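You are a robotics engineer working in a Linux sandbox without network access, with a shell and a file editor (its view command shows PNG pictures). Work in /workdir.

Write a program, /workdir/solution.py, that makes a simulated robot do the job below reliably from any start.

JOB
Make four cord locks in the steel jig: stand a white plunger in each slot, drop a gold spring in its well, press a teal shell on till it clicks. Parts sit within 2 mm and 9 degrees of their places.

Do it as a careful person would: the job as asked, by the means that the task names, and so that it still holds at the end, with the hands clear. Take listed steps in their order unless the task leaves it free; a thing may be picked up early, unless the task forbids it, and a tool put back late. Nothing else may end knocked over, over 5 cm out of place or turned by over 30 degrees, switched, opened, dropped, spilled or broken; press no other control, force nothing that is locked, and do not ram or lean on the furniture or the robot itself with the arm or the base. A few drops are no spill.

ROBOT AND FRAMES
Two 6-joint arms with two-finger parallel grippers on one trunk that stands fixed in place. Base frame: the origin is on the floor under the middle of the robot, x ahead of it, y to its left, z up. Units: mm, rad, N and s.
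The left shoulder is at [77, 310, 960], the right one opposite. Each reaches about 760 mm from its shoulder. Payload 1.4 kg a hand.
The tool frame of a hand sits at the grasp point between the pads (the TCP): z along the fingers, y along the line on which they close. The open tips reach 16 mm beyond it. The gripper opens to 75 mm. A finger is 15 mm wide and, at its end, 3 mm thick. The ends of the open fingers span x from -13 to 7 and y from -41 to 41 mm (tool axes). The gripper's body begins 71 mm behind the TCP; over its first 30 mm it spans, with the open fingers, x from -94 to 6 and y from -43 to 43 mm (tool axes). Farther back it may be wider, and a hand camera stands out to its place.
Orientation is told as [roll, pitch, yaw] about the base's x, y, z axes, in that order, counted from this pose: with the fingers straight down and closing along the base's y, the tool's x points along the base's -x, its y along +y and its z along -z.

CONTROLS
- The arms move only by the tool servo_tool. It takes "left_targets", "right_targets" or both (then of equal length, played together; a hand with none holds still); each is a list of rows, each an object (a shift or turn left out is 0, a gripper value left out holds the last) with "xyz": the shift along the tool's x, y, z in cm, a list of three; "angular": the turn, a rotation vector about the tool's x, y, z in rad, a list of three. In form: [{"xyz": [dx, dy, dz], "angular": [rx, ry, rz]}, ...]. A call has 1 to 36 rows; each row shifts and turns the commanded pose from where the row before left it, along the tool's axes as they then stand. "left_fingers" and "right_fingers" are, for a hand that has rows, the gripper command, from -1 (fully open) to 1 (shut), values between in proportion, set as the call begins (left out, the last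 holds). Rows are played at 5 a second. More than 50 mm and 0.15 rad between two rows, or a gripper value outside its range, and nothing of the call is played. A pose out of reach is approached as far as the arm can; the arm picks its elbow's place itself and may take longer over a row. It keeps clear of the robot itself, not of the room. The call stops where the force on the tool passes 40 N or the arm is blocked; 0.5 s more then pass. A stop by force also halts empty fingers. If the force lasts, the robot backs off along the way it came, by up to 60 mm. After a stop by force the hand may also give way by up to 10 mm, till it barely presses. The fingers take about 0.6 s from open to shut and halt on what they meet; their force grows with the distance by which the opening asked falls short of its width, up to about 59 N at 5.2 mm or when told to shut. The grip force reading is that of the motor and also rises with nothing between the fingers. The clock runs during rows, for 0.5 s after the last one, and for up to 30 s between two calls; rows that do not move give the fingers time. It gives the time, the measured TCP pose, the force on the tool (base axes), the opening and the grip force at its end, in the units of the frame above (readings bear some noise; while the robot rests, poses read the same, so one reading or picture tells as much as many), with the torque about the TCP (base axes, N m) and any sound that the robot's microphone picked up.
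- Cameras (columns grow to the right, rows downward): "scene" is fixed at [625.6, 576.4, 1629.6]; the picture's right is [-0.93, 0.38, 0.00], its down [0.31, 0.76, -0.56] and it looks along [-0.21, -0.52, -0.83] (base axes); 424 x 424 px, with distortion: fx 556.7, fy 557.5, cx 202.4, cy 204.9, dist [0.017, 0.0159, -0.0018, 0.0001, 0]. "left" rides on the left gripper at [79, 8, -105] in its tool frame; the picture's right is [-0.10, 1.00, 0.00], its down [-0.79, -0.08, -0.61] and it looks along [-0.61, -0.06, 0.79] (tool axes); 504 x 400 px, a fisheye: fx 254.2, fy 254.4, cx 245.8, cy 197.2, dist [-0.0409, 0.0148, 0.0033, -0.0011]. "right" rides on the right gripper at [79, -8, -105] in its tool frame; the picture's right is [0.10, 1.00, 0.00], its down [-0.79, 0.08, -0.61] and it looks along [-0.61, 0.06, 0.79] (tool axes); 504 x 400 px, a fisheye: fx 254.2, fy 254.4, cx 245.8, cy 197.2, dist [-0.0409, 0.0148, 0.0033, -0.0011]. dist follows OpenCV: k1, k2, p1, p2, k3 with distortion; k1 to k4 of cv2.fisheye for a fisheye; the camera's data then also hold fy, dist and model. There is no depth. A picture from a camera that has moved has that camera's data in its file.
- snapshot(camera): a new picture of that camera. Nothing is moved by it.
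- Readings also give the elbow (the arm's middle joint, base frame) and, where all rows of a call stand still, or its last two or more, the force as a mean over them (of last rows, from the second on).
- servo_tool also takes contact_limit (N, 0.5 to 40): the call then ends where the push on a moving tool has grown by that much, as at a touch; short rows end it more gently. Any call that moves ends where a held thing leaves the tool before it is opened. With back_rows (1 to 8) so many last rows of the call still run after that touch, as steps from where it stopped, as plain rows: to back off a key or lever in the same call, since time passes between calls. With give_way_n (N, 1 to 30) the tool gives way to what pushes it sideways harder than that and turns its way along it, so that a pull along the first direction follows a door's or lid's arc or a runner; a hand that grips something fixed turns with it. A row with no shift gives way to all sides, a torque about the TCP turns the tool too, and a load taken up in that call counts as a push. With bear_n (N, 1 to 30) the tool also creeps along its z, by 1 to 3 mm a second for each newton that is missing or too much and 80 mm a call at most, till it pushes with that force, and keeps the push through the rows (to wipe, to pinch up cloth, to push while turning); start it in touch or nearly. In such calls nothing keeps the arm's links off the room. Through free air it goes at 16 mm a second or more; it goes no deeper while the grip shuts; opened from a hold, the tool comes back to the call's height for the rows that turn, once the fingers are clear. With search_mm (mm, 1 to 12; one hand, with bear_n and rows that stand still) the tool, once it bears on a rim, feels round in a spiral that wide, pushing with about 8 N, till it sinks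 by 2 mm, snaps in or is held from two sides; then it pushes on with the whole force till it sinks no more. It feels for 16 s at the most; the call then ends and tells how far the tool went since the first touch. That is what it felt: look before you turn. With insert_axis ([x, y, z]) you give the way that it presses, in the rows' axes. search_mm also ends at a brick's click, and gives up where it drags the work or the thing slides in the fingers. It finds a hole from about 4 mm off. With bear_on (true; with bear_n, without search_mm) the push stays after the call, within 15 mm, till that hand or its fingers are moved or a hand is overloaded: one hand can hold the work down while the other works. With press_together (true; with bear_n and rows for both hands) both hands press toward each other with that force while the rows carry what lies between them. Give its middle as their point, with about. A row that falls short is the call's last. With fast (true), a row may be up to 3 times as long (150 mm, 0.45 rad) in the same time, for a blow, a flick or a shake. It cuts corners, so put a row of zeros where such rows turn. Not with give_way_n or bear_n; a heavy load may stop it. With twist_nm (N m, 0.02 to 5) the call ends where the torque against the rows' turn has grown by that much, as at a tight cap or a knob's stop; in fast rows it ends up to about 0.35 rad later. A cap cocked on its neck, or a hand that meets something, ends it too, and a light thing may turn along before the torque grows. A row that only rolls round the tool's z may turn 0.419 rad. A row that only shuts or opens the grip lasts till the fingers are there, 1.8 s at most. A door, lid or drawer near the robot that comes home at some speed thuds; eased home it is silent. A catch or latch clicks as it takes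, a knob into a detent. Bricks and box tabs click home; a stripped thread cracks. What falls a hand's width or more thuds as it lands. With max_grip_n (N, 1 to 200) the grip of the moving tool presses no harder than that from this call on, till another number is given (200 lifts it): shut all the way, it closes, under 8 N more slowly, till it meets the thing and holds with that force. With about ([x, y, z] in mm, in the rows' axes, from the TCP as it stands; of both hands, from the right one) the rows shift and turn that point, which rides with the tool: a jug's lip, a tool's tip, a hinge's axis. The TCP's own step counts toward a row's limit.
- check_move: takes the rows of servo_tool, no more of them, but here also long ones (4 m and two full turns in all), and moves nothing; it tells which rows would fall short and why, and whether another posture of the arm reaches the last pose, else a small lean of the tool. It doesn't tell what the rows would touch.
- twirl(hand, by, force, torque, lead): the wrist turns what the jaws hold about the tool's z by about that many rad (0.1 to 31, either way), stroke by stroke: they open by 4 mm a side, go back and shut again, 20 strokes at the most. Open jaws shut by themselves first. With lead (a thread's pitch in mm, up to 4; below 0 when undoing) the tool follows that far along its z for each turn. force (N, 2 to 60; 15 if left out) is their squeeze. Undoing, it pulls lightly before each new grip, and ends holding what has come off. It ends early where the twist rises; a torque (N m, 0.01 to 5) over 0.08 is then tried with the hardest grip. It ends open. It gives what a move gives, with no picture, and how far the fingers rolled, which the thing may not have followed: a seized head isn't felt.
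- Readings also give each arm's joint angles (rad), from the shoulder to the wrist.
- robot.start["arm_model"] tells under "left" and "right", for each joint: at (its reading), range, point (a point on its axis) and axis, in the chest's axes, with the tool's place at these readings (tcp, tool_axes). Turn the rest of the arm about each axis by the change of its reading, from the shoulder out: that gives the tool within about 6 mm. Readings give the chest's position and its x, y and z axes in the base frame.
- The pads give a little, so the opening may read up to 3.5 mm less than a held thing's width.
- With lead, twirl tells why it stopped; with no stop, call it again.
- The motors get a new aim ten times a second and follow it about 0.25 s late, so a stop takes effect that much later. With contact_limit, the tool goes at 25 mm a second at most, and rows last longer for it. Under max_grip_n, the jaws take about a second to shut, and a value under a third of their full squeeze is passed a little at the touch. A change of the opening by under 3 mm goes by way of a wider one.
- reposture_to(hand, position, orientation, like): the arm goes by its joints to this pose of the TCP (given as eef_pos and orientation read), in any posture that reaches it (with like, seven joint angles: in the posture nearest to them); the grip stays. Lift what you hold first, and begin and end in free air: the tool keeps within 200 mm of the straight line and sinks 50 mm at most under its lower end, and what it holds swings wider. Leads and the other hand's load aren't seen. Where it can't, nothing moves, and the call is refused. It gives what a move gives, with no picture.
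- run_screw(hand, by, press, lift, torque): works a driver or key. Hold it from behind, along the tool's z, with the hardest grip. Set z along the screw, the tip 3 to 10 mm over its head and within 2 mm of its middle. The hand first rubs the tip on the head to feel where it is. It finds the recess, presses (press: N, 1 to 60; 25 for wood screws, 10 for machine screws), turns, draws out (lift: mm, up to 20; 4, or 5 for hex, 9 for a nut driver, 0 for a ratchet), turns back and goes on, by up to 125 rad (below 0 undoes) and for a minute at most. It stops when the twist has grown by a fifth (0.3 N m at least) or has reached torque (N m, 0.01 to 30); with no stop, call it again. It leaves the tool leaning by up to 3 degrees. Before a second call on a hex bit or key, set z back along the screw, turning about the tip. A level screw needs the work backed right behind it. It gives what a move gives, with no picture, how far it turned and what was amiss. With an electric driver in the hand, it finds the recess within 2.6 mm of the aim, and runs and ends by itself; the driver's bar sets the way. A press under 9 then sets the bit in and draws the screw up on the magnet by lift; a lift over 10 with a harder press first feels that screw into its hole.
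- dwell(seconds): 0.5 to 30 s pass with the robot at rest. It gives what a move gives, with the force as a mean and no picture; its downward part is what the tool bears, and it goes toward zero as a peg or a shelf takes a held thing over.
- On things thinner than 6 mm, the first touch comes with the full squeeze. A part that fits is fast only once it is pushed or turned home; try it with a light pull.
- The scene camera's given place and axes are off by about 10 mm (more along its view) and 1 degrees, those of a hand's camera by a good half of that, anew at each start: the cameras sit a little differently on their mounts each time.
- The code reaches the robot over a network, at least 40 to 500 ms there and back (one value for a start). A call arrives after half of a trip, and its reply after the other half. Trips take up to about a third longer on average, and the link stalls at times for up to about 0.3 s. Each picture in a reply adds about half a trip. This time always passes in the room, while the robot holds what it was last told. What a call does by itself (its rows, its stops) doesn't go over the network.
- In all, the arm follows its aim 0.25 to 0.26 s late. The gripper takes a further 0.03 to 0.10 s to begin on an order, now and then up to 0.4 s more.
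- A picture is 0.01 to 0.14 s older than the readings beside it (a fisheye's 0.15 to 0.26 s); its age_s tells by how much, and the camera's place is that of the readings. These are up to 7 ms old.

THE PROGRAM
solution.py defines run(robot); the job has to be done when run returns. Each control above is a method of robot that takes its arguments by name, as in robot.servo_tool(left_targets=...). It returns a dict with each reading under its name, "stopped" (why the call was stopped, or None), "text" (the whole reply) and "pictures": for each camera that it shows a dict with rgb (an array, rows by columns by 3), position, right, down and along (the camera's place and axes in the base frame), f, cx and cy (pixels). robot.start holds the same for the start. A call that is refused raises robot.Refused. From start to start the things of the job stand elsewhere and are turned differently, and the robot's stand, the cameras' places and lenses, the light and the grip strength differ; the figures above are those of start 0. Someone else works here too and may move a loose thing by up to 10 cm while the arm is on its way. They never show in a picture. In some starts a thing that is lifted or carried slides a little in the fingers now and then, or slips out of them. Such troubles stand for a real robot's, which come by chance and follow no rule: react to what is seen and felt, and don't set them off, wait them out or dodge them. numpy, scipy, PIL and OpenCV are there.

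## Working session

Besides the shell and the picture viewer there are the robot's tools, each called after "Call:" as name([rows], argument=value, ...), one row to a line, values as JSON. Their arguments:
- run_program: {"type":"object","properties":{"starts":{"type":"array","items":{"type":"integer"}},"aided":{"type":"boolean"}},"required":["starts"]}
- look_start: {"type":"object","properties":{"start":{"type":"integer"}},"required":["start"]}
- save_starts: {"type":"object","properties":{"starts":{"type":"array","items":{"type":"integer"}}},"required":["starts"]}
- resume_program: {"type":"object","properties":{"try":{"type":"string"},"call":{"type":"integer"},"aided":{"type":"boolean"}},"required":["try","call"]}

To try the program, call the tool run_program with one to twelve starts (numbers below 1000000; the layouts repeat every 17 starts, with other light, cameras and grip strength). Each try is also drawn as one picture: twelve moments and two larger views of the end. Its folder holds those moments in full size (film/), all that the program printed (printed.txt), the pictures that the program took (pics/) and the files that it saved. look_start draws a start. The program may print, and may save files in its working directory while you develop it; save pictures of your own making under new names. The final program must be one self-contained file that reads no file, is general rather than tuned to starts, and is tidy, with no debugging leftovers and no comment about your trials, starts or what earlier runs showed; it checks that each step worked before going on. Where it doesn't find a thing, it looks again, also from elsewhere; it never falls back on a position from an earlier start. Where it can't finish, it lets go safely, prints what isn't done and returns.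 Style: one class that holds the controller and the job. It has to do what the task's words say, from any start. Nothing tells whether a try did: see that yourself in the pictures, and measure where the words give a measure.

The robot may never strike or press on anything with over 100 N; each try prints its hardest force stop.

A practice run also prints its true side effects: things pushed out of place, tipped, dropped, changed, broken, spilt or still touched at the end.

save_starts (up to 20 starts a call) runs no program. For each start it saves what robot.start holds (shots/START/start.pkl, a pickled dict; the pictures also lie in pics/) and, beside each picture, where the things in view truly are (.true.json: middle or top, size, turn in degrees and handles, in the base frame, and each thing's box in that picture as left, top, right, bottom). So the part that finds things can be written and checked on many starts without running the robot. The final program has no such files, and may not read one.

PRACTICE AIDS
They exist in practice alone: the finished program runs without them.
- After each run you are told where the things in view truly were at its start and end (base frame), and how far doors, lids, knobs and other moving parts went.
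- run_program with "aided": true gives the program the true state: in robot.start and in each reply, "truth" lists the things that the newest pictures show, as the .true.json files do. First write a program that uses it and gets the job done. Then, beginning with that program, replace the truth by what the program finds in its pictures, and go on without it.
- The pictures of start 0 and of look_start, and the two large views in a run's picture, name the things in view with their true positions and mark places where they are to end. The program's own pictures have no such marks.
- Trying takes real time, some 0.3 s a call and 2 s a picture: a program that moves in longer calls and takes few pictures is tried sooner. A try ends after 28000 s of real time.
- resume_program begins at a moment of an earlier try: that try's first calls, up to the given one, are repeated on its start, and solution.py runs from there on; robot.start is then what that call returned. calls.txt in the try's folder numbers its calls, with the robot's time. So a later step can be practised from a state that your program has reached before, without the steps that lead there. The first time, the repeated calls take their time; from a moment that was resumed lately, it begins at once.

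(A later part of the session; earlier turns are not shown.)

Call:
run_program(starts=[1,2,3,4,5,7,8,9,11,12,14,16], aided=true)

```text
start 1: the program ran to its end; ended at 460 s after 460 calls; force stops 0; side effects: none; picture: runs/009_start1/film.png
truly, at the start (base frame, mm): steel jig middle [415.0, 40.0, 750.0], turned -90.0 degrees; white plunger middle [277.0, 245.0, 762.0], turned -84.0 degrees; white plunger middle [283.0, 186.0, 762.0], turned -84.0 degrees; white plunger middle [324.0, 251.0, 762.0], turned -84.0 degrees; white plunger middle [331.0, 191.0, 762.0], turned -84.0 degrees; teal shell middle [447.0, -119.0, 763.0], turned -93.0 degrees; teal shell middle [444.0, -179.0, 763.0], turned -93.0 degrees; teal shell middle [495.0, -122.0, 763.0], turned -93.0 degrees; teal shell middle [492.0, -182.0, 763.0], turned -93.0 degrees; plunger holder middle [304.0, 218.0, 749.0], turned -84.0 degrees; finished teal lock middle [295.0, -120.0, 746.0], turned -78.0 degrees; spring holder middle [361.0, 9.0, 749.0], turned -89.0 degrees; lid middle [560.0, 100.0, 799.0], turned 98.0 degrees; shell holder middle [470.0, -150.0, 749.0], turned -93.0 degrees; lidded box for finished locks middle [560.0, 100.0, 770.0], turned 98.0 degrees; ink pad middle [620.0, -200.0, 748.0], turned 90.0 degrees
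truly, at the end (base frame, mm): steel jig middle [415.0, 40.0, 750.0], turned -90.0 degrees; white plunger middle [415.0, 17.0, 765.0], turned -90.0 degrees; gold spring middle [415.0, 17.0, 771.0], turned 90.0 degrees; white plunger middle [415.0, 109.0, 765.0], turned -90.0 degrees; gold spring middle [415.0, -29.0, 771.0], turned 152.0 degrees; white plunger middle [415.0, -29.0, 765.0], turned -90.0 degrees; gold spring middle [415.0, 109.0, 771.0], turned -120.0 degrees; white plunger middle [415.0, 63.0, 765.0], turned -90.0 degrees; gold spring middle [416.0, 63.0, 771.0], turned -59.0 degrees; teal shell middle [415.0, 109.0, 773.0], turned -89.0 degrees; teal shell middle [415.0, -29.0, 773.0], turned -89.0 degrees; teal shell middle [415.0, 63.0, 773.0], turned -89.0 degrees; teal shell middle [415.0, 17.0, 773.0], turned -89.0 degrees; plunger holder middle [304.0, 218.0, 749.0], turned -84.0 degrees; finished teal lock middle [295.0, -120.0, 746.0], turned -78.0 degrees; clear bag of shells middle [647.0, 408.0, 752.0]
187.3, 791.1] F [0.7, 0.0, -0.7] op 10.1 58.9  
  look 433 r shell she:1.00/0.9 0.0s foot [-30.59 -22.73   5.34] ERR shell [-0.35  0.29  1.34] true [490.0, -181.0, 774.0] -92.0 0
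    434 r t 431.4 [488.5, -187.6, 815.4] F [-0.6, 0.4, -0.2] op 10.1 59.1  
    435 r t 432.4 [487.6, -189.1, 861.1] F [-0.5, 0.2, -1.5] op 10.1 59.2  
    436 r t 434.4 [416.9, 6.1, 864.6] F [-2.9, -2.9, 0.5] op 10.1 59.3  
  look 437 r jig jig:0.98/1.3 spr:0.94/0.5 plu:0.96/0.2 0.2s foot [-21.41   0.69  76.14] ERR shell [-0.48 -0.31  0.74] true [414.0, 19.0, 848.0] -89.0 0
    438 r t 435.7 [416.2, 5.0, 827.5] F [-0.5, -0.6, 0.9] op 10.1 58.4  
  look 439 r jig jig:0.98/1.2 spr:0.99/0.6 0.1s foot [-22.14   1.35  39.28] ERR shell [-0.2   0.34  0.88] true [414.0, 18.0, 811.0] -89.0 0
    440 r t 437.1 [417.9, 3.9, 816.9] F [-0.6, 0.7, 1.5] op 10.1 59.6  
    441 r t 438.1 [416.8, 3.5, 808.6] F [-2.7, -2.0, 0.9] op 10.1 59.2  
    442 r t 438.9 [417.7, 4.6, 809.1] F [-4.7, -4.3, 0.2] op 10.1 58.8  
    443 r t 439.7 [417.9, 4.9, 809.1] F [-3.1, -2.4, -0.1] op 10.1 58.8  
    444 r t 440.6 [417.6, 4.3, 809.0] F [2.2, 1.3, 0.0] op 10.1 59.4  
  look 445 r jig jig:0.96/0.6 spr:0.99/0.7 0.1s foot [-23.05   0.07  20.38] ERR shell [-0.09  0.04  0.98] true [415.0, 17.0, 792.0] -89.0 0
    446 r t 442.1 [416.9, 3.9, 807.9] F [0.5, 1.0, 0.5] op 10.1 58.8  
    447 r t 443.3 [417.4, 4.1, 805.5] F [0.0, 0.3, 0.7] op 10.1 58.9  
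    448 r t 444.4 [416.7, 3.6, 801.8] F [-1.6, -0.6, 0.6] op 10.1 59.4  
    449 r t 445.6 [416.2, 3.6, 798.2] F [-3.9, -2.9, -0.3] op 10.1 59.5  
    450 r t 446.8 [417.1, 4.2, 795.6] F [-0.1, -0.5, 1.7] op 10.1 59.0  
    451 r t 448.0 [417.2, 3.9, 792.9] F [0.6, 0.0, 1.4] op 10.1 59.0  
    452 r t 449.2 [417.4, 3.5, 790.4] F [-0.4, 0.9, 3.6] op 10.1 59.0  
    453 r t 450.4 [417.2, 4.0, 789.0] F [0.2, -0.4, 5.3] op 10.1 58.7  snap
    454 r t 451.2 [417.0, 4.1, 789.2] F [2.0, 2.5, 6.1] op 10.1 58.8  
    455 r t 452.6 [417.3, 3.9, 787.1] F [-2.8, -2.2, 0.0] op 18.7 0.1  
    456 r t 454.4 [416.3, 3.9, 805.0] F [0.2, 1.2, -1.3] op 18.7 0.0  
  look 457 r jig jig:0.95/2.2 spr:0.99/0.6 0.1s [('lunger', [415.0, 17.0, 765.0], -90.0, 0), ('spring', [415.0, 17.0, 771.0], 90.0, 0), (' shell', [415.0, 17.0, 773.0], -89.0, 0)]
    458 r t 455.6 [416.7, 4.0, 830.1] F [0.7, 0.5, -0.8] op 18.7 0.0  
    459 r t 456.4 [415.7, 2.9, 861.0] F [0.0, -1.4, -1.8] op 18.7 0.1  
    460 r t 460.0 [243.7, -451.9, 977.5] F [0.5, -0.1, -0.1] op 18.7 0.0  
END stages [3, 3, 3, 3] calls 461

start 2: the program ran to its end; ended at 101 s after 81 calls; force stops 0; side effects: lk plunger1 is still touched; picture: runs/009_start2/film.png
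truly, at the start (base frame, mm): steel jig middle [415.0, -10.0, 750.0], turned -90.0 degrees; white plunger middle [352.0, 188.0, 762.0], turned -85.0 degrees; white plunger middle [358.0, 129.0, 762.0], turned -85.0 degrees; white plunger middle [400.0, 193.0, 762.0], turned -85.0 degrees; white plunger middle [406.0, 133.0, 762.0], turned -85.0 degrees; teal shell middle [405.0, -207.0, 763.0], turned -73.0 degrees; teal shell middle [423.0, -265.0, 763.0], turned -73.0 degrees; teal shell middle [451.0, -193.0, 763.0], turned -73.0 degrees; teal shell middle [469.0, -251.0, 763.0], turned -73.0 degrees; finished teal lock middle [295.0, -170.0, 746.0], turned -78.0 degrees; plunger holder middle [379.0, 161.0, 749.0], turned -85.0 degrees; spring holder middle [328.0, 15.0, 749.0], turned -64.0 degrees; shell holder middle [437.0, -229.0, 749.0], turned -73.0 degrees; lid middle [560.0, 50.0, 799.0], turned 98.0 degrees; lidded box for finished locks middle [560.0, 50.0, 770.0], turned 98.0 degrees; ink pad middle [620.0, -250.0, 748.0], turned 90.0 degrees
truly, at the end (base frame, mm): steel jig middle [415.0, -10.0, 750.0], turned -90.0 degrees; white plunger middle [416.0, -33.0, 771.0], turned -91.0 degrees; gold spring middle [305.0, 64.0, 760.0], turned 116.0 degrees; white plunger middle [358.0, 129.0, 762.0], turned -85.0 degrees; gold spring middle [321.0, 32.0, 760.0], turned -174.0 degrees; white plunger middle [415.0, -79.0, 765.0], turned -91.0 degrees; gold spring middle [336.0, -1.0, 760.0], turned -104.0 degrees; white plunger middle [406.0, 133.0, 762.0], turned -85.0 degrees; gold spring middle [352.0, -33.0, 760.0], turned -34.0 degrees; teal shell middle [405.0, -207.0, 763.0], turned -73.0 degrees; teal shell middle [423.0, -265.0, 763.0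], turned -73.0 degrees; teal shell middle [451.0, -193.0, 763.0], turned -73.0 degrees; teal shell middle [469.0, -251.0, 763.0], turned -73.0 degrees; spring holder middle [328.0, 15.0, 749.0], turned -64.0 degrees; lid middle [560.0, 50.0, 799.0], turned 98.0 degrees; lidded box for finished locks middle [560.0, 50.0, 770.0], turned 98.0 degrees
.6, 1.9] op 17.5 0.1  
    62 l t 82.9 [352.9, 181.1, 779.8] F [-0.6, -0.1, 1.3] op 17.5 0.1  
  look 63 l plunger plu:0.92/1.4 0.0s 
    64 l t 84.9 [352.7, 181.3, 779.6] F [0.2, 0.2, 2.4] op 5.0 57.0  
  look 65 l plunger plu:0.92/0.3 0.1s 
    66 l t 87.0 [353.1, 181.1, 792.8] F [0.1, 0.1, -1.5] op 5.0 56.7  
  look 67 l plunger plu:0.97/0.9 0.1s foot [30.03 23.89  7.93] ERR plunger [-0.86 -0.31  0.43] true [353.0, 188.0, 775.0] -85.0 1
    68 l t 88.5 [353.3, 181.3, 818.1] F [0.3, -0.5, -2.1] op 5.4 56.7  
    69 l t 89.5 [353.1, 181.6, 869.0] F [0.3, 0.2, -0.9] op 5.0 56.9  
    70 l t 91.9 [413.1, -44.5, 873.9] F [-3.3, 3.4, 0.4] op 5.0 56.8  
  look 71 l jig jig:0.94/0.8 spr:0.97/0.6 0.2s foot [-24.67   0.82  83.23] ERR plunger [-0.43  0.13  1.33] true [414.0, -35.0, 852.0] -91.0 1
    72 l t 93.7 [413.4, -43.7, 813.0] F [1.0, -0.3, 1.0] op 5.0 57.1  
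  look 73 l jig jig:0.87/0.6 spr:0.96/0.7 0.1s foot [-23.31   1.07  22.41] ERR plunger [-0.7  -0.09  1.51] true [414.0, -34.0, 791.0] -91.0 0
    74 l t 95.4 [415.4, -43.3, 800.9] F [-0.2, 0.3, 1.2] op 5.0 57.4  
    75 l t 96.5 [414.5, -44.0, 793.7] F [-0.1, -0.6, 0.4] op 5.0 56.7  
    76 l t 97.4 [414.5, -42.7, 792.3] F [-3.5, 0.7, 1.2] op 5.0 56.6  
    77 l t 98.3 [414.6, -42.6, 792.4] F [-1.8, 1.9, -0.1] op 5.0 56.9  
    78 l t 99.2 [415.7, -44.3, 793.5] F [-2.7, 2.9, 0.0] op 5.0 56.7  
    79 l t 100.2 [415.0, -43.6, 792.7] F [1.8, -0.8, -0.1] op 5.0 56.6  
  look 80 l jig jig!:0.31/1.3 spr:0.99/1.3 0.2s foot [-22.75  -0.67   1.6 ] ERR plunger [-0.26 -0.33  0.7 ] true [416.0, -33.0, 771.0] -91.0 0
  look 81 l jig jig!:0.00/0.9 spr:0.99/0.6 0.2s foot [-22.66  -0.7    1.63] ERR plunger [-0.35 -0.3   0.73] true [416.0, -33.0, 771.0] -91.0 0
Traceback (most recent call last):
  File "solution.py", line 968, in run
    try: go(J, r)
         ~~^^^^^^
  File "solution.py", line 973, in go
    def go(J,r): J.assemble()
                 ~~~~~~~~~~^^
  File "solution.py", line 913, in assemble
    self.fit_part(grip.hand, slot)
    ~~~~~~~~~~~~~^^^^^^^^^^^^^^^^^
  File "solution.py", line 835, in fit_part
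    self.align(hand, "jig", lambda: target(start + 3, offset), 0.45)
    ~~~~~~~~~~^^^^^^^^^^^^^^^^^^^^^^^^^^^^^^^^^^^^^^^^^^^^^^^^^^^^^^
  File "solution.py", line 666, in align
    view = self.watch(hand, name)
  File "solution.py", line 677, in watch
    raise Setback(f"the {name} fixture is not where it was")
<run_path>.Setback: the jig fixture is not where it was

END stages [1, 0, 0, 0] calls 82

start 3: the program ran to its end; ended at 66 s after 47 calls; force stops 0; side effects: lk plunger2 is still touched; picture: runs/009_start3/film.png
truly, at the start (base frame, mm): steel jig middle [365.0, 40.0, 750.0], turned -90.0 degrees; white plunger middle [283.0, 287.0, 762.0], turned -110.0 degrees; white plunger middle [262.0, 231.0, 762.0], turned -110.0 degrees; white plunger middle [328.0, 270.0, 762.0], turned -110.0 degrees; white plunger middle [307.0, 214.0, 762.0], turned -110.0 degrees; teal shell middle [367.0, -103.0, 763.0], turned -97.0 degrees; teal shell middle [360.0, -162.0, 763.0], turned -97.0 degrees; teal shell middle [415.0, -108.0, 763.0], turned -97.0 degrees; teal shell middle [408.0, -168.0, 763.0], turned -97.0 degrees; spring holder middle [306.0, -68.0, 749.0], turned -92.0 degrees; plunger holder middle [295.0, 251.0, 749.0], turned -110.0 degrees; finished teal lock middle [245.0, -120.0, 746.0], turned -78.0 degrees; shell holder middle [388.0, -135.0, 749.0], turned -97.0 degrees; lid middle [510.0, 100.0, 799.0], turned 98.0 degrees; lidded box for finished locks middle [510.0, 100.0, 770.0], turned 98.0 degrees; ink pad middle [570.0, -200.0, 748.0], turned 90.0 degrees
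truly, at the end (base frame, mm): steel jig middle [365.0, 40.0, 750.0], turned -90.0 degrees; white plunger middle [283.0, 287.0, 762.0], turned -110.0 degrees; gold spring middle [308.0, -14.0, 760.0], turned 88.0 degrees; white plunger middle [366.0, 17.0, 773.0], turned 89.0 degrees; gold spring middle [306.0, -50.0, 760.0], turned 158.0 degrees; white plunger middle [328.0, 270.0, 762.0], turned -110.0 degrees; white plunger middle [307.0, 214.0, 762.0], turned -110.0 degrees; teal shell middle [367.0, -103.0, 763.0], turned -97.0 degrees; teal shell middle [360.0, -162.0, 763.0], turned -97.0 degrees; teal shell middle [415.0, -108.0, 763.0], turned -97.0 degrees; teal shell middle [408.0, -168.0, 763.0], turned -97.0 degrees; spring holder middle [306.0, -68.0, 749.0], turned -92.0 degrees; shell holder middle [388.0, -135.0, 749.0], turned -97.0 degrees; lid middle [510.0, 100.0, 799.0], turned 98.0 degrees; lidded box for finished locks middle [510.0, 100.0, 770.0], turned 98.0 degrees; finished teal lock middle [245.0, -120.0, 746.0], turned -78.0 degrees
] F [-1.6, -0.1, -0.1] op 5.2 58.2  
  look 29 l plunger plu:0.95/1.0 jig!:0.76/0.8 0.1s 
    30 l t 46.7 [259.1, 232.2, 789.3] F [0.1, -0.2, -1.1] op 5.2 57.5  
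  look 31 l plunger plu:0.96/1.0 jig:0.96/1.7 0.1s foot [-30.1   23.19   9.39] ERR plunger [-0.36 -0.11  0.89] true [263.0, 231.0, 776.0] -111.0 1
    32 l t 48.2 [258.3, 232.3, 815.3] F [-1.1, 0.2, -1.3] op 5.2 58.5  
    33 l t 49.3 [258.7, 230.7, 862.4] F [1.6, 0.2, -0.2] op 5.2 58.1  
    34 l t 55.0 [371.2, 20.7, 866.4] F [-3.4, 2.2, -0.6] op 5.2 58.3  
  look 35 l jig jig:0.96/1.2 spr:0.93/0.6 she:0.96/1.7 0.2s foot [-21.74  -2.29  82.46] ERR plunger [-0.24  0.16 -1.44] true [367.0, 18.0, 854.0] 89.0 1
    36 l t 56.8 [371.5, 19.3, 803.7] F [-0.6, 0.2, 1.9] op 5.2 58.4  
  look 37 l jig jig:0.65/1.4 spr:0.95/1.4 0.2s foot [-24.35  -1.52  19.9 ] ERR plunger [ 0.4 -0.5 -1. ] true [367.0, 16.0, 791.0] 89.0 0
    38 l t 58.5 [369.2, 21.3, 794.3] F [0.0, -0.4, 0.8] op 5.2 58.3  
    39 l t 59.6 [369.9, 21.2, 786.7] F [-0.8, 1.2, 2.0] op 5.2 58.1  
    40 l t 60.4 [369.9, 21.2, 786.8] F [-0.1, 0.5, 0.8] op 5.2 58.0  
    41 l t 61.3 [370.2, 20.0, 786.4] F [1.4, -0.7, 1.2] op 5.2 57.6  
    42 l t 62.2 [369.6, 21.8, 785.6] F [0.7, -1.0, -0.7] op 5.2 57.9  
    43 l t 63.1 [370.4, 21.1, 786.1] F [-0.4, -0.4, -1.0] op 5.2 58.2  
    44 l t 64.0 [369.6, 20.5, 786.2] F [0.0, 0.9, -1.2] op 5.2 57.8  
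    45 l t 64.8 [370.0, 20.7, 786.3] F [-0.1, 0.4, -1.5] op 5.2 58.6  
  look 46 l jig jig!:0.19/1.2 spr:0.91/1.1 0.2s foot [-22.7   -0.51   2.03] ERR plunger [-0.27 -0.54 -0.87] true [366.0, 17.0, 773.0] 89.0 0
  look 47 l jig jig!:0.00/1.3 spr:0.93/0.3 0.2s foot [-22.67  -0.56   2.06] ERR plunger [-0.31 -0.49 -0.84] true [366.0, 17.0, 773.0] 89.0 0
Traceback (most recent call last):
  File "solution.py", line 968, in run
    try: go(J, r)
         ~~^^^^^^
  File "solution.py", line 973, in go
    def go(J,r): J.assemble()
                 ~~~~~~~~~~^^
  File "solution.py", line 913, in assemble
    self.fit_part(grip.hand, slot)
    ~~~~~~~~~~~~~^^^^^^^^^^^^^^^^^
  File "solution.py", line 835, in fit_part
    self.align(hand, "jig", lambda: target(start + 3, offset), 0.45)
    ~~~~~~~~~~^^^^^^^^^^^^^^^^^^^^^^^^^^^^^^^^^^^^^^^^^^^^^^^^^^^^^^
  File "solution.py", line 666, in align
    view = self.watch(hand, name)
  File "solution.py", line 677, in watch
    raise Setback(f"the {name} fixture is not where it was")
<run_path>.Setback: the jig fixture is not where it was

END stages [0, 0, 0, 0] calls 48

start 4: the program ran to its end; ended at 150 s after 117 calls; force stops 0; side effects: lk plunger1 is still touched; picture: runs/009_start4/film.png
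truly, at the start (base frame, mm): steel jig middle [248.0, 255.0, 750.0], turned -88.0 degrees; white plunger middle [346.0, 287.0, 762.0], turned -89.0 degrees; white plunger middle [347.0, 227.0, 762.0], turned -89.0 degrees; white plunger middle [394.0, 288.0, 762.0], turned -89.0 degrees; white plunger middle [395.0, 228.0, 762.0], turned -89.0 degrees; teal shell middle [365.0, -39.0, 763.0], turned -79.0 degrees; teal shell middle [377.0, -98.0, 763.0], turned -79.0 degrees; teal shell middle [412.0, -30.0, 763.0], turned -79.0 degrees; teal shell middle [424.0, -89.0, 763.0], turned -79.0 degrees; plunger holder middle [370.0, 258.0, 749.0], turned -89.0 degrees; finished teal lock middle [245.0, -120.0, 746.0], turned -78.0 degrees; shell holder middle [395.0, -64.0, 749.0], turned -79.0 degrees; spring holder middle [325.0, 114.0, 749.0], turned -92.0 degrees; lid middle [510.0, 100.0, 799.0], turned 98.0 degrees; lidded box for finished locks middle [510.0, 100.0, 770.0], turned 98.0 degrees; clear bag of shells middle [597.0, 408.0, 752.0]
truly, at the end (base frame, mm): steel jig middle [248.0, 255.0, 750.0], turned -88.0 degrees; white plunger middle [247.0, 232.0, 772.0], turned -87.0 degrees; gold spring middle [327.0, 168.0, 760.0], turned 88.0 degrees; white plunger middle [245.0, 324.0, 765.0], turned 93.0 degrees; white plunger middle [394.0, 288.0, 762.0], turned -89.0 degrees; white plunger middle [247.0, 278.0, 765.0], turned -87.0 degrees; teal shell middle [365.0, -39.0, 763.0], turned -79.0 degrees; teal shell middle [377.0, -98.0, 763.0], turned -79.0 degrees; teal shell middle [412.0, -30.0, 763.0], turned -79.0 degrees; teal shell middle [424.0, -89.0, 763.0], turned -79.0 degrees; plunger holder middle [370.0, 258.0, 749.0], turned -89.0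 degrees; spring holder middle [325.0, 114.0, 749.0], turned -92.0 degrees; lid middle [510.0, 100.0, 799.0], turned 98.0 degrees; lidded box for finished locks middle [510.0, 100.0, 770.0], turned 98.0 degrees; shell holder middle [395.0, -64.0, 749.0], turned -79.0 degrees; finished teal lock middle [245.0, -120.0, 746.0], turned -78.0 degrees
3.9, 777.7] F [-0.4, 0.6, 0.2] op 17.2 0.1  
    100 l t 133.3 [347.7, 284.6, 778.4] F [-0.5, -0.8, -0.6] op 17.2 0.2  
  look 101 l plunger plu:1.00/1.5 jig:1.00/1.4 0.1s 
    102 l t 135.6 [347.7, 283.8, 778.3] F [-0.1, 0.5, 0.4] op 4.9 57.9  
  look 103 l plunger plu:1.00/1.2 jig:1.00/1.3 0.1s 
    104 l t 137.8 [348.1, 283.8, 793.0] F [0.4, 0.5, -1.2] op 4.9 57.4  
  look 105 l plunger plu:1.00/0.9 jig:0.99/1.1 0.1s foot [29.64 23.57  9.37] ERR plunger [-0.22 -0.1   0.87] true [346.0, 287.0, 776.0] -88.0 0
    106 l t 139.4 [348.1, 283.6, 818.5] F [0.5, 1.2, -2.1] op 4.9 58.1  
    107 l t 140.5 [348.6, 283.4, 867.2] F [-0.8, 0.6, -0.1] op 4.9 58.2  
    108 l t 142.1 [250.4, 230.6, 869.0] F [1.8, -1.8, 0.5] op 4.9 58.1  
  look 109 l jig jig:0.95/1.0 plu:0.97/1.3 spr:0.95/0.4 0.2s foot [-22.25   0.85  82.86] ERR plunger [-0.77  0.97  0.96] true [247.0, 232.0, 852.0] -87.0 0
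    110 l t 144.0 [249.5, 231.3, 805.4] F [0.3, -0.1, 0.8] op 4.9 58.3  
  look 111 l jig jig:0.90/1.3 plu:0.93/1.1 spr:0.96/0.5 0.2s foot [-21.37   0.86  19.48] ERR plunger [-0.64  0.94  0.58] true [247.0, 233.0, 789.0] -87.0 0
    112 l t 145.7 [249.8, 228.6, 795.6] F [-0.1, 0.5, 1.2] op 4.9 58.4  
    113 l t 146.8 [250.0, 228.9, 789.1] F [-0.5, -0.2, 0.8] op 4.9 57.9  
    114 l t 147.7 [249.9, 228.9, 789.0] F [-1.0, 0.1, 1.8] op 4.9 58.0  
    115 l t 148.7 [249.7, 230.0, 788.2] F [-0.6, 0.0, 0.9] op 4.9 58.0  
  look 116 l jig jig!:0.31/1.4 plu:1.00/1.1 spr:0.91/0.5 0.3s foot [-22.87   0.71   2.23] ERR plunger [-0.12  1.15  0.33] true [247.0, 232.0, 772.0] -87.0 0
  look 117 l jig jig!:0.00/1.0 plu:0.99/0.6 spr:0.91/0.5 0.2s foot [-22.85   0.75   2.23] ERR plunger [-0.14  1.11  0.33] true [247.0, 232.0, 772.0] -87.0 0
Traceback (most recent call last):
  File "solution.py", line 968, in run
    try: go(J, r)
         ~~^^^^^^
  File "solution.py", line 973, in go
    def go(J,r): J.assemble()
                 ~~~~~~~~~~^^
  File "solution.py", line 913, in assemble
    self.fit_part(grip.hand, slot)
    ~~~~~~~~~~~~~^^^^^^^^^^^^^^^^^
  File "solution.py", line 835, in fit_part
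    self.align(hand, "jig", lambda: target(start + 3, offset), 0.45)
    ~~~~~~~~~~^^^^^^^^^^^^^^^^^^^^^^^^^^^^^^^^^^^^^^^^^^^^^^^^^^^^^^
  File "solution.py", line 666, in align
    view = self.watch(hand, name)
  File "solution.py", line 677, in watch
    raise Setback(f"the {name} fixture is not where it was")
<run_path>.Setback: the jig fixture is not where it was

END stages [0, 0, 1, 1] calls 118

start 5: the program ran to its end; ended at 680 s after 592 calls; force stops 0; side effects: none; picture: runs/009_start5/film.png
truly, at the start (base frame, mm): steel jig middle [494.0, 48.0, 750.0], turned -81.0 degrees; white plunger middle [355.0, 243.0, 762.0], turned -88.0 degrees; white plunger middle [357.0, 183.0, 762.0], turned -88.0 degrees; white plunger middle [402.0, 245.0, 762.0], turned -88.0 degrees; white plunger middle [405.0, 185.0, 762.0], turned -88.0 degrees; teal shell middle [499.0, -145.0, 763.0], turned -56.0 degrees; teal shell middle [532.0, -195.0, 763.0], turned -56.0 degrees; teal shell middle [538.0, -118.0, 763.0], turned -56.0 degrees; teal shell middle [572.0, -167.0, 763.0], turned -56.0 degrees; plunger holder middle [380.0, 214.0, 749.0], turned -88.0 degrees; spring holder middle [411.0, 71.0, 749.0], turned -105.0 degrees; finished teal lock middle [395.0, -120.0, 746.0], turned -78.0 degrees; lid middle [660.0, 100.0, 799.0], turned 98.0 degrees; lidded box for finished locks middle [660.0, 100.0, 770.0], turned 98.0 degrees; shell holder middle [535.0, -156.0, 749.0], turned -56.0 degrees
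truly, at the end (base frame, mm): steel jig middle [494.0, 48.0, 750.0], turned -81.0 degrees; white plunger middle [484.0, 116.0, 765.0], turned -81.0 degrees; white plunger middle [490.0, 71.0, 765.0], turned -81.0 degrees; white plunger middle [498.0, 26.0, 765.0], turned -81.0 degrees; teal shell middle [484.0, 116.0, 773.0], turned -80.0 degrees; teal shell middle [490.0, 71.0, 773.0], turned 99.0 degrees; teal shell middle [505.0, -20.0, 773.0], turned 99.0 degrees; teal shell middle [498.0, 26.0, 773.0], turned 99.0 degrees; plunger holder middle [379.0, 214.0, 749.0], turned -88.0 degrees; finished teal lock middle [395.0, -120.0, 746.0], turned -78.0 degrees
 jig jig:0.93/1.0 spr:0.99/1.1 0.1s foot [-67.81  -1.66  24.42] ERR shell [-0.75 -0.1   0.02] true [506.0, -18.0, 797.0] 100.0 1
    564 r t 647.4 [499.9, -20.6, 809.4] F [-0.6, 0.7, 0.0] op 9.9 56.9  
    565 r t 648.3 [501.8, -19.8, 813.8] F [-3.0, -1.1, -1.0] op 9.9 56.9  
    566 r t 649.2 [501.8, -19.8, 813.9] F [-2.5, -1.6, -0.4] op 9.9 56.6  
    567 r t 650.2 [501.1, -18.9, 813.9] F [1.8, 0.9, 0.2] op 9.9 57.2  
    568 r t 651.1 [500.1, -20.5, 811.3] F [3.6, 3.3, -0.1] op 9.9 56.5  
    569 r t 652.0 [500.1, -20.3, 811.5] F [-0.1, 0.1, -0.5] op 9.9 56.6  
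  look 570 r jig jig:0.95/1.1 spr:0.99/0.7 0.1s foot [-69.58   1.67  19.36] ERR shell [-0.97 -0.13  0.96] true [503.0, -20.0, 791.0] 100.0 1
    571 r t 653.4 [502.4, -18.7, 816.8] F [-5.3, -2.6, 0.0] op 9.9 57.4  
    572 r t 654.4 [499.8, -20.3, 811.5] F [4.0, 2.4, -0.5] op 9.9 56.9  
    573 r t 655.3 [503.1, -18.3, 816.0] F [-5.8, -3.3, -0.3] op 9.9 56.7  
    574 r t 656.3 [501.9, -20.1, 813.1] F [4.0, 3.4, -0.8] op 9.9 57.1  
    575 r t 657.2 [501.4, -20.4, 812.0] F [2.9, 1.6, 0.3] op 9.9 56.7  
    576 r t 658.1 [500.5, -20.1, 811.5] F [3.2, 1.3, -0.9] op 9.9 56.9  
  look 577 r jig jig:0.94/0.9 spr:0.99/0.7 0.1s foot [-69.44   1.39  19.14] ERR shell [-0.82 -0.42  0.74] true [503.0, -20.0, 791.0] 100.0 1
    578 r t 659.9 [502.3, -19.2, 813.3] F [1.0, 0.4, 1.1] op 9.9 57.4  
    579 r t 661.2 [499.7, -19.7, 807.1] F [3.9, 2.4, 0.7] op 9.9 57.1  
    580 r t 662.5 [500.2, -20.2, 805.6] F [-0.3, -0.5, 0.0] op 9.9 56.6  
    581 r t 663.8 [502.0, -19.0, 805.2] F [0.3, -0.1, 0.2] op 9.9 57.3  
    582 r t 665.1 [501.6, -19.5, 801.4] F [-2.2, -1.1, -0.3] op 9.9 57.3  
    583 r t 666.5 [501.3, -19.7, 797.9] F [-3.0, -1.5, 0.3] op 9.9 56.7  
    584 r t 667.8 [501.7, -19.9, 794.6] F [-0.9, -0.8, 0.6] op 9.9 57.4  
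    585 r t 669.1 [501.6, -19.4, 792.5] F [4.1, 2.7, 3.5] op 9.9 57.3  snap
    586 r t 670.0 [502.0, -19.7, 793.3] F [-7.2, -3.9, -0.6] op 9.9 57.1  
    587 r t 671.5 [501.7, -20.4, 792.0] F [2.9, 1.1, -0.3] op 18.9 0.1  
    588 r t 673.5 [502.1, -18.1, 815.9] F [-3.8, -3.0, -0.4] op 18.9 0.1  
  look 589 r jig jig:0.95/1.3 spr:0.99/1.2 0.1s [('lunger', [505.0, -20.0, 765.0], -82.0, 0), (' shell', [505.0, -20.0, 773.0], 99.0, 0)]
    590 r t 675.2 [502.8, -18.4, 840.9] F [-4.9, -3.3, -0.4] op 18.9 0.2  
    591 r t 676.1 [495.2, -21.4, 868.5] F [3.6, 1.8, 0.8] op 18.9 0.0  
    592 r t 679.9 [270.1, -454.8, 977.6] F [1.7, -0.6, -0.2] op 18.9 0.1  
END stages [3, 3, 3, 3] calls 593

start 7: the program ran to its end; ended at 208 s after 178 calls; force stops 0; side effects: lk plunger1 is still touched; picture: runs/009_start7/film.png
truly, at the start (base frame, mm): steel jig middle [365.0, 40.0, 750.0], turned -90.0 degrees; white plunger middle [296.0, 239.0, 762.0], turned -62.0 degrees; gold spring middle [277.0, 113.0, 760.0], turned 88.0 degrees; white plunger middle [323.0, 186.0, 762.0], turned -62.0 degrees; gold spring middle [275.0, 77.0, 760.0], turned 158.0 degrees; white plunger middle [338.0, 261.0, 762.0], turned -62.0 degrees; gold spring middle [274.0, 41.0, 760.0], turned -132.0 degrees; white plunger middle [366.0, 208.0, 762.0], turned -62.0 degrees; gold spring middle [272.0, 5.0, 760.0], turned -62.0 degrees; teal shell middle [328.0, -160.0, 763.0], turned -77.0 degrees; teal shell middle [341.0, -218.0, 763.0], turned -77.0 degrees; teal shell middle [375.0, -149.0, 763.0], turned -77.0 degrees; teal shell middle [388.0, -208.0, 763.0], turned -77.0 degrees; shell holder middle [358.0, -184.0, 749.0], turned -77.0 degrees; plunger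 holder middle [331.0, 224.0, 749.0], turned -62.0 degrees; spring holder middle [274.0, 59.0, 749.0], turned -92.0 degrees
truly, at the end (base frame, mm): steel jig middle [365.0, 40.0, 750.0], turned -90.0 degrees; white plunger middle [365.0, 17.0, 773.0], turned -91.0 degrees; gold spring middle [277.0, 113.0, 760.0], turned 88.0 degrees; white plunger middle [365.0, 109.0, 765.0], turned -90.0 degrees; gold spring middle [275.0, 77.0, 760.0], turned 158.0 degrees; white plunger middle [365.0, -29.0, 765.0], turned -90.0 degrees; gold spring middle [274.0, 41.0, 760.0], turned -132.0 degrees; white plunger middle [365.0, 63.0, 765.0], turned -90.0 degrees; gold spring middle [272.0, 5.0, 760.0], turned -62.0 degrees; teal shell middle [328.0, -160.0, 763.0], turned -77.0 degrees; teal shell middle [341.0, -218.0, 763.0], turned -77.0 degrees; teal shell middle [375.0, -149.0, 763.0], turned -77.0 degrees; teal shell middle [388.0, -208.0, 763.0], turned -77.0 degrees; spring holder middle [274.0, 59.0, 749.0], turned -92.0 degrees; lid middle [510.0, 100.0, 799.0], turned 98.0 degrees; lidded box for finished locks middle [510.0, 100.0, 770.0], turned 98.0 degrees
78.6] F [0.0, -0.5, 0.1] op 5.1 56.6  
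  look 160 l plunger plu:0.99/0.6 0.1s 
    161 l t 191.4 [295.8, 237.3, 791.5] F [0.0, -0.1, -1.2] op 5.1 57.1  
  look 162 l plunger plu:1.00/0.9 0.1s foot [30.8  24.58  7.54] ERR plunger [ 0.24 -0.32  1.04] true [295.0, 240.0, 774.0] -63.0 1
    163 l t 192.9 [294.8, 238.1, 816.6] F [-0.1, 0.4, -1.1] op 5.1 57.4  
    164 l t 194.1 [294.2, 237.5, 866.4] F [0.6, -0.1, -1.3] op 5.1 57.0  
    165 l t 196.4 [366.5, 11.0, 871.7] F [-2.8, 3.0, -0.8] op 5.1 57.2  
  look 166 l jig jig:0.94/0.7 spr:0.94/0.4 0.1s foot [-23.28  -0.81  83.03] ERR plunger [-0.78  0.77  0.13] true [365.0, 16.0, 853.0] -91.0 0
    167 l t 198.3 [366.6, 11.5, 810.9] F [0.6, -0.3, 0.4] op 5.1 57.1  
  look 168 l jig jig:0.87/0.9 spr:0.96/0.8 0.1s foot [-22.44  -0.22  22.2 ] ERR plunger [-0.57  0.22  0.3 ] true [365.0, 17.0, 792.0] -91.0 0
    169 l t 200.1 [364.7, 12.0, 799.3] F [0.2, -0.1, 1.8] op 5.1 57.1  
    170 l t 201.4 [366.1, 10.9, 789.5] F [-0.4, 1.8, 0.6] op 5.1 57.3  
    171 l t 202.3 [366.7, 10.3, 790.3] F [0.1, -0.4, -0.1] op 5.1 57.3  
    172 l t 203.2 [367.7, 10.7, 790.8] F [2.6, -1.0, -0.7] op 5.1 57.0  
    173 l t 204.2 [367.3, 10.7, 790.7] F [2.4, -1.5, -1.2] op 5.1 56.9  
    174 l t 205.1 [366.9, 10.6, 791.7] F [3.1, -1.4, -1.6] op 5.1 57.1  
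    175 l t 206.1 [365.8, 11.6, 791.4] F [2.4, -1.8, -1.4] op 5.1 56.0  
    176 l t 207.0 [366.4, 11.0, 791.8] F [-1.2, 1.7, 0.0] op 5.1 56.6  
  look 177 l jig jig!:0.11/1.0 spr:0.99/1.3 0.2s foot [-22.44  -0.27   2.71] ERR plunger [-0.55  0.26 -0.19] true [365.0, 17.0, 773.0] -91.0 0
  look 178 l jig jig!:0.00/0.6 spr:0.99/0.6 0.3s foot [-22.38  -0.33   2.73] ERR plunger [-0.62  0.33 -0.17] true [365.0, 17.0, 773.0] -91.0 0
Traceback (most recent call last):
  File "solution.py", line 968, in run
    try: go(J, r)
         ~~^^^^^^
  File "solution.py", line 973, in go
    def go(J,r): J.assemble()
                 ~~~~~~~~~~^^
  File "solution.py", line 913, in assemble
    self.fit_part(grip.hand, slot)
    ~~~~~~~~~~~~~^^^^^^^^^^^^^^^^^
  File "solution.py", line 835, in fit_part
    self.align(hand, "jig", lambda: target(start + 3, offset), 0.45)
    ~~~~~~~~~~^^^^^^^^^^^^^^^^^^^^^^^^^^^^^^^^^^^^^^^^^^^^^^^^^^^^^^
  File "solution.py", line 666, in align
    view = self.watch(hand, name)
  File "solution.py", line 677, in watch
    raise Setback(f"the {name} fixture is not where it was")
<run_path>.Setback: the jig fixture is not where it was

END stages [1, 0, 1, 1] calls 179

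start 8: the program ran to its end; ended at 58 s after 39 calls; force stops 0; side effects: lk plunger4 is still touched; picture: runs/009_start8/film.png
truly, at the start (base frame, mm): steel jig middle [465.0, -60.0, 750.0], turned -90.0 degrees; white plunger middle [391.0, 158.0, 762.0], turned -84.0 degrees; white plunger middle [397.0, 98.0, 762.0], turned -84.0 degrees; white plunger middle [439.0, 163.0, 762.0], turned -84.0 degrees; white plunger middle [445.0, 104.0, 762.0], turned -84.0 degrees; teal shell middle [475.0, -217.0, 763.0], turned -93.0 degrees; teal shell middle [472.0, -277.0, 763.0], turned -93.0 degrees; teal shell middle [523.0, -219.0, 763.0], turned -93.0 degrees; teal shell middle [520.0, -279.0, 763.0], turned -93.0 degrees; finished teal lock middle [345.0, -220.0, 746.0], turned -78.0 degrees; spring holder middle [340.0, -28.0, 749.0], turned -121.0 degrees; shell holder middle [497.0, -248.0, 749.0], turned -93.0 degrees; plunger holder middle [418.0, 131.0, 749.0], turned -84.0 degrees; lid middle [610.0, 0.0, 799.0], turned 98.0 degrees; lidded box for finished locks middle [610.0, 0.0, 770.0], turned 98.0 degrees; ink pad middle [670.0, -300.0, 748.0], turned 90.0 degrees
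truly, at the end (base frame, mm): steel jig middle [465.0, -60.0, 750.0], turned -90.0 degrees; white plunger middle [391.0, 158.0, 762.0], turned -84.0 degrees; gold spring middle [368.0, 19.0, 760.0], turned 59.0 degrees; white plunger middle [397.0, 98.0, 762.0], turned -84.0 degrees; gold spring middle [349.0, -12.0, 760.0], turned 129.0 degrees; white plunger middle [439.0, 163.0, 762.0], turned -84.0 degrees; gold spring middle [331.0, -43.0, 760.0], turned -161.0 degrees; white plunger middle [450.0, -73.0, 846.0], turned -91.0 degrees; gold spring middle [312.0, -74.0, 760.0], turned -91.0 degrees; teal shell middle [475.0, -217.0, 763.0], turned -93.0 degrees; teal shell middle [472.0, -277.0, 763.0], turned -93.0 degrees; teal shell middle [523.0, -219.0, 763.0], turned -93.0 degrees; teal shell middle [520.0, -279.0, 763.0], turned -93.0 degrees; spring holder middle [340.0, -28.0, 749.0], turned -121.0 degrees; lid middle [610.0, 0.0, 799.0], turned 98.0 degrees; lidded box for finished locks middle [610.0, 0.0, 770.0], turned 98.0 degrees
plu!:0.66/0.8 0.3s 
  look 16 r None jig:0.95/1.4 spr:0.95/0.9 plu:0.97/0.8 she:0.92/1.0 0.3s 
  look 18 r None spr:0.91/0.9 jig:0.92/0.7 plu:0.90/0.9 0.2s 
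PLAN ('plunger', [0, 1, 2, 3]) (namespace(hand='left', endwise=False, tilt=0.35, cost=0.06479999999999997), 0, 1) 1.2s
    19 r t 38.2 [259.4, -463.9, 978.8] F [0.0, 0.8, -1.2] op 12.1 0.1  
    20 l t 41.7 [442.8, 102.3, 872.5] F [-2.9, -0.4, 0.0] op 17.3 0.1  
  look 21 l plunger plu:0.98/1.2 jig:0.87/0.8 spr:0.95/0.7 0.3s 
    22 l t 43.4 [443.8, 101.9, 801.8] F [-0.5, 0.4, 1.2] op 17.3 0.0  
  look 23 l plunger plu:0.94/1.2 spr:0.96/0.5 jig!:0.54/0.6 0.2s 
    24 l t 44.9 [443.7, 99.8, 792.9] F [-0.3, -0.8, 0.8] op 17.3 0.1  
    25 l t 46.1 [443.2, 100.4, 781.2] F [0.6, 0.2, 0.4] op 17.3 0.0  
  look 26 l plunger plu:0.96/2.6 spr:0.96/0.8 0.1s 
    27 l t 47.3 [443.1, 99.7, 781.5] F [-1.8, 1.9, 0.7] op 17.3 0.0  
  look 28 l plunger plu:0.96/2.2 spr:0.99/0.9 0.1s 
    29 l t 48.5 [442.6, 99.8, 781.5] F [0.1, -0.2, -0.1] op 17.3 0.0  
    30 l t 49.3 [442.2, 98.7, 781.8] F [0.7, 0.5, 0.4] op 17.3 0.0  
  look 31 l plunger plu:0.96/2.0 spr:0.96/0.8 jig!:0.67/0.4 0.1s 
    32 l t 51.3 [441.9, 98.2, 782.0] F [-0.1, -0.1, -0.8] op 4.7 52.4  
  look 33 l plunger plu:0.96/0.7 spr:0.99/0.5 0.1s 
    34 l t 53.3 [441.9, 97.6, 795.2] F [0.5, -1.0, -0.8] op 4.7 53.3  
  look 35 l plunger plu:0.96/0.5 spr:0.99/0.5 0.1s foot [-30.72 -23.08   7.83] ERR plunger [-0.95 -0.72  0.33] true [445.0, 102.0, 775.0] -84.0 0
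    36 l t 54.6 [441.9, 97.9, 819.9] F [0.2, -0.1, -1.6] op 4.7 53.1  
    37 l t 55.7 [441.5, 98.9, 871.3] F [-0.8, 0.0, -1.3] op 4.7 53.3  
    38 l t 57.7 [453.8, -84.8, 877.1] F [-4.5, 4.5, -1.2] op 4.7 52.8  
  look 39 l jig jig!:0.17/12.0 spr!:0.40/7.4 she!:0.41/3.9 0.5s foot [-20.28   5.57  85.12] ERR plunger [ 9.33 10.22 12.22] true [449.0, -71.0, 843.0] -91.0 2
Traceback (most recent call last):
  File "solution.py", line 968, in run
    try: go(J, r)
         ~~^^^^^^
  File "solution.py", line 973, in go
    def go(J,r): J.assemble()
                 ~~~~~~~~~~^^
  File "solution.py", line 913, in assemble
    self.fit_part(grip.hand, slot)
    ~~~~~~~~~~~~~^^^^^^^^^^^^^^^^^
  File "solution.py", line 829, in fit_part
    self.arrive(hand, "jig", lambda: target(start))
    ~~~~~~~~~~~^^^^^^^^^^^^^^^^^^^^^^^^^^^^^^^^^^^^
  File "solution.py", line 779, in arrive
    raise Setback(f"the {name} fixture has moved")
<run_path>.Setback: the jig fixture has moved

END stages [0, 0, 0, 0] calls 40

start 9: the program ran to its end; ended at 101 s after 92 calls; force stops 0; side effects: lk plunger3 is still touched; picture: runs/009_start9/film.png
truly, at the start (base frame, mm): steel jig middle [365.0, 40.0, 750.0], turned -90.0 degrees; white plunger middle [240.0, 231.0, 762.0], turned -95.0 degrees; white plunger middle [235.0, 171.0, 762.0], turned -95.0 degrees; white plunger middle [288.0, 226.0, 762.0], turned -95.0 degrees; white plunger middle [282.0, 167.0, 762.0], turned -95.0 degrees; teal shell middle [338.0, -139.0, 763.0], turned -107.0 degrees; teal shell middle [320.0, -196.0, 763.0], turned -107.0 degrees; teal shell middle [384.0, -153.0, 763.0], turned -107.0 degrees; teal shell middle [366.0, -211.0, 763.0], turned -107.0 degrees;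 spring holder middle [282.0, 50.0, 749.0], turned -76.0 degrees; shell holder middle [352.0, -175.0, 749.0], turned -107.0 degrees; finished teal lock middle [245.0, -120.0, 746.0], turned -78.0 degrees; plunger holder middle [261.0, 199.0, 749.0], turned -95.0 degrees; lid middle [510.0, 100.0, 799.0], turned 98.0 degrees; lidded box for finished locks middle [510.0, 100.0, 770.0], turned 98.0 degrees; ink pad middle [570.0, -200.0, 748.0], turned 90.0 degrees
truly, at the end (base frame, mm): steel jig middle [365.0, 40.0, 750.0], turned -90.0 degrees; white plunger middle [365.0, 17.0, 765.0], turned -90.0 degrees; gold spring middle [269.0, 103.0, 760.0], turned 104.0 degrees; white plunger middle [235.0, 171.0, 762.0], turned -95.0 degrees; gold spring middle [278.0, 68.0, 760.0], turned 174.0 degrees; white plunger middle [365.0, -28.0, 773.0], turned -90.0 degrees; gold spring middle [286.0, 33.0, 760.0], turned -116.0 degrees; white plunger middle [282.0, 167.0, 762.0], turned -95.0 degrees; gold spring middle [295.0, -2.0, 760.0], turned -46.0 degrees; teal shell middle [338.0, -139.0, 763.0], turned -107.0 degrees; teal shell middle [320.0, -196.0, 763.0], turned -107.0 degrees; teal shell middle [384.0, -153.0, 763.0], turned -107.0 degrees; teal shell middle [366.0, -211.0, 763.0], turned -107.0 degrees; spring holder middle [282.0, 50.0, 749.0], turned -76.0 degrees; shell holder middle [352.0, -175.0, 749.0], turned -107.0 degrees; finished teal lock middle [245.0, -120.0, 746.0], turned -78.0 degrees
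.57] ERR plunger [-0.79 -0.31  0.07] true [287.0, 226.0, 776.0] -95.0 0
    75 l t 87.3 [283.0, 230.9, 814.3] F [0.2, 0.2, -1.7] op 5.4 53.9  
    76 l t 88.3 [282.1, 229.8, 863.2] F [0.8, 0.8, -1.6] op 5.4 53.8  
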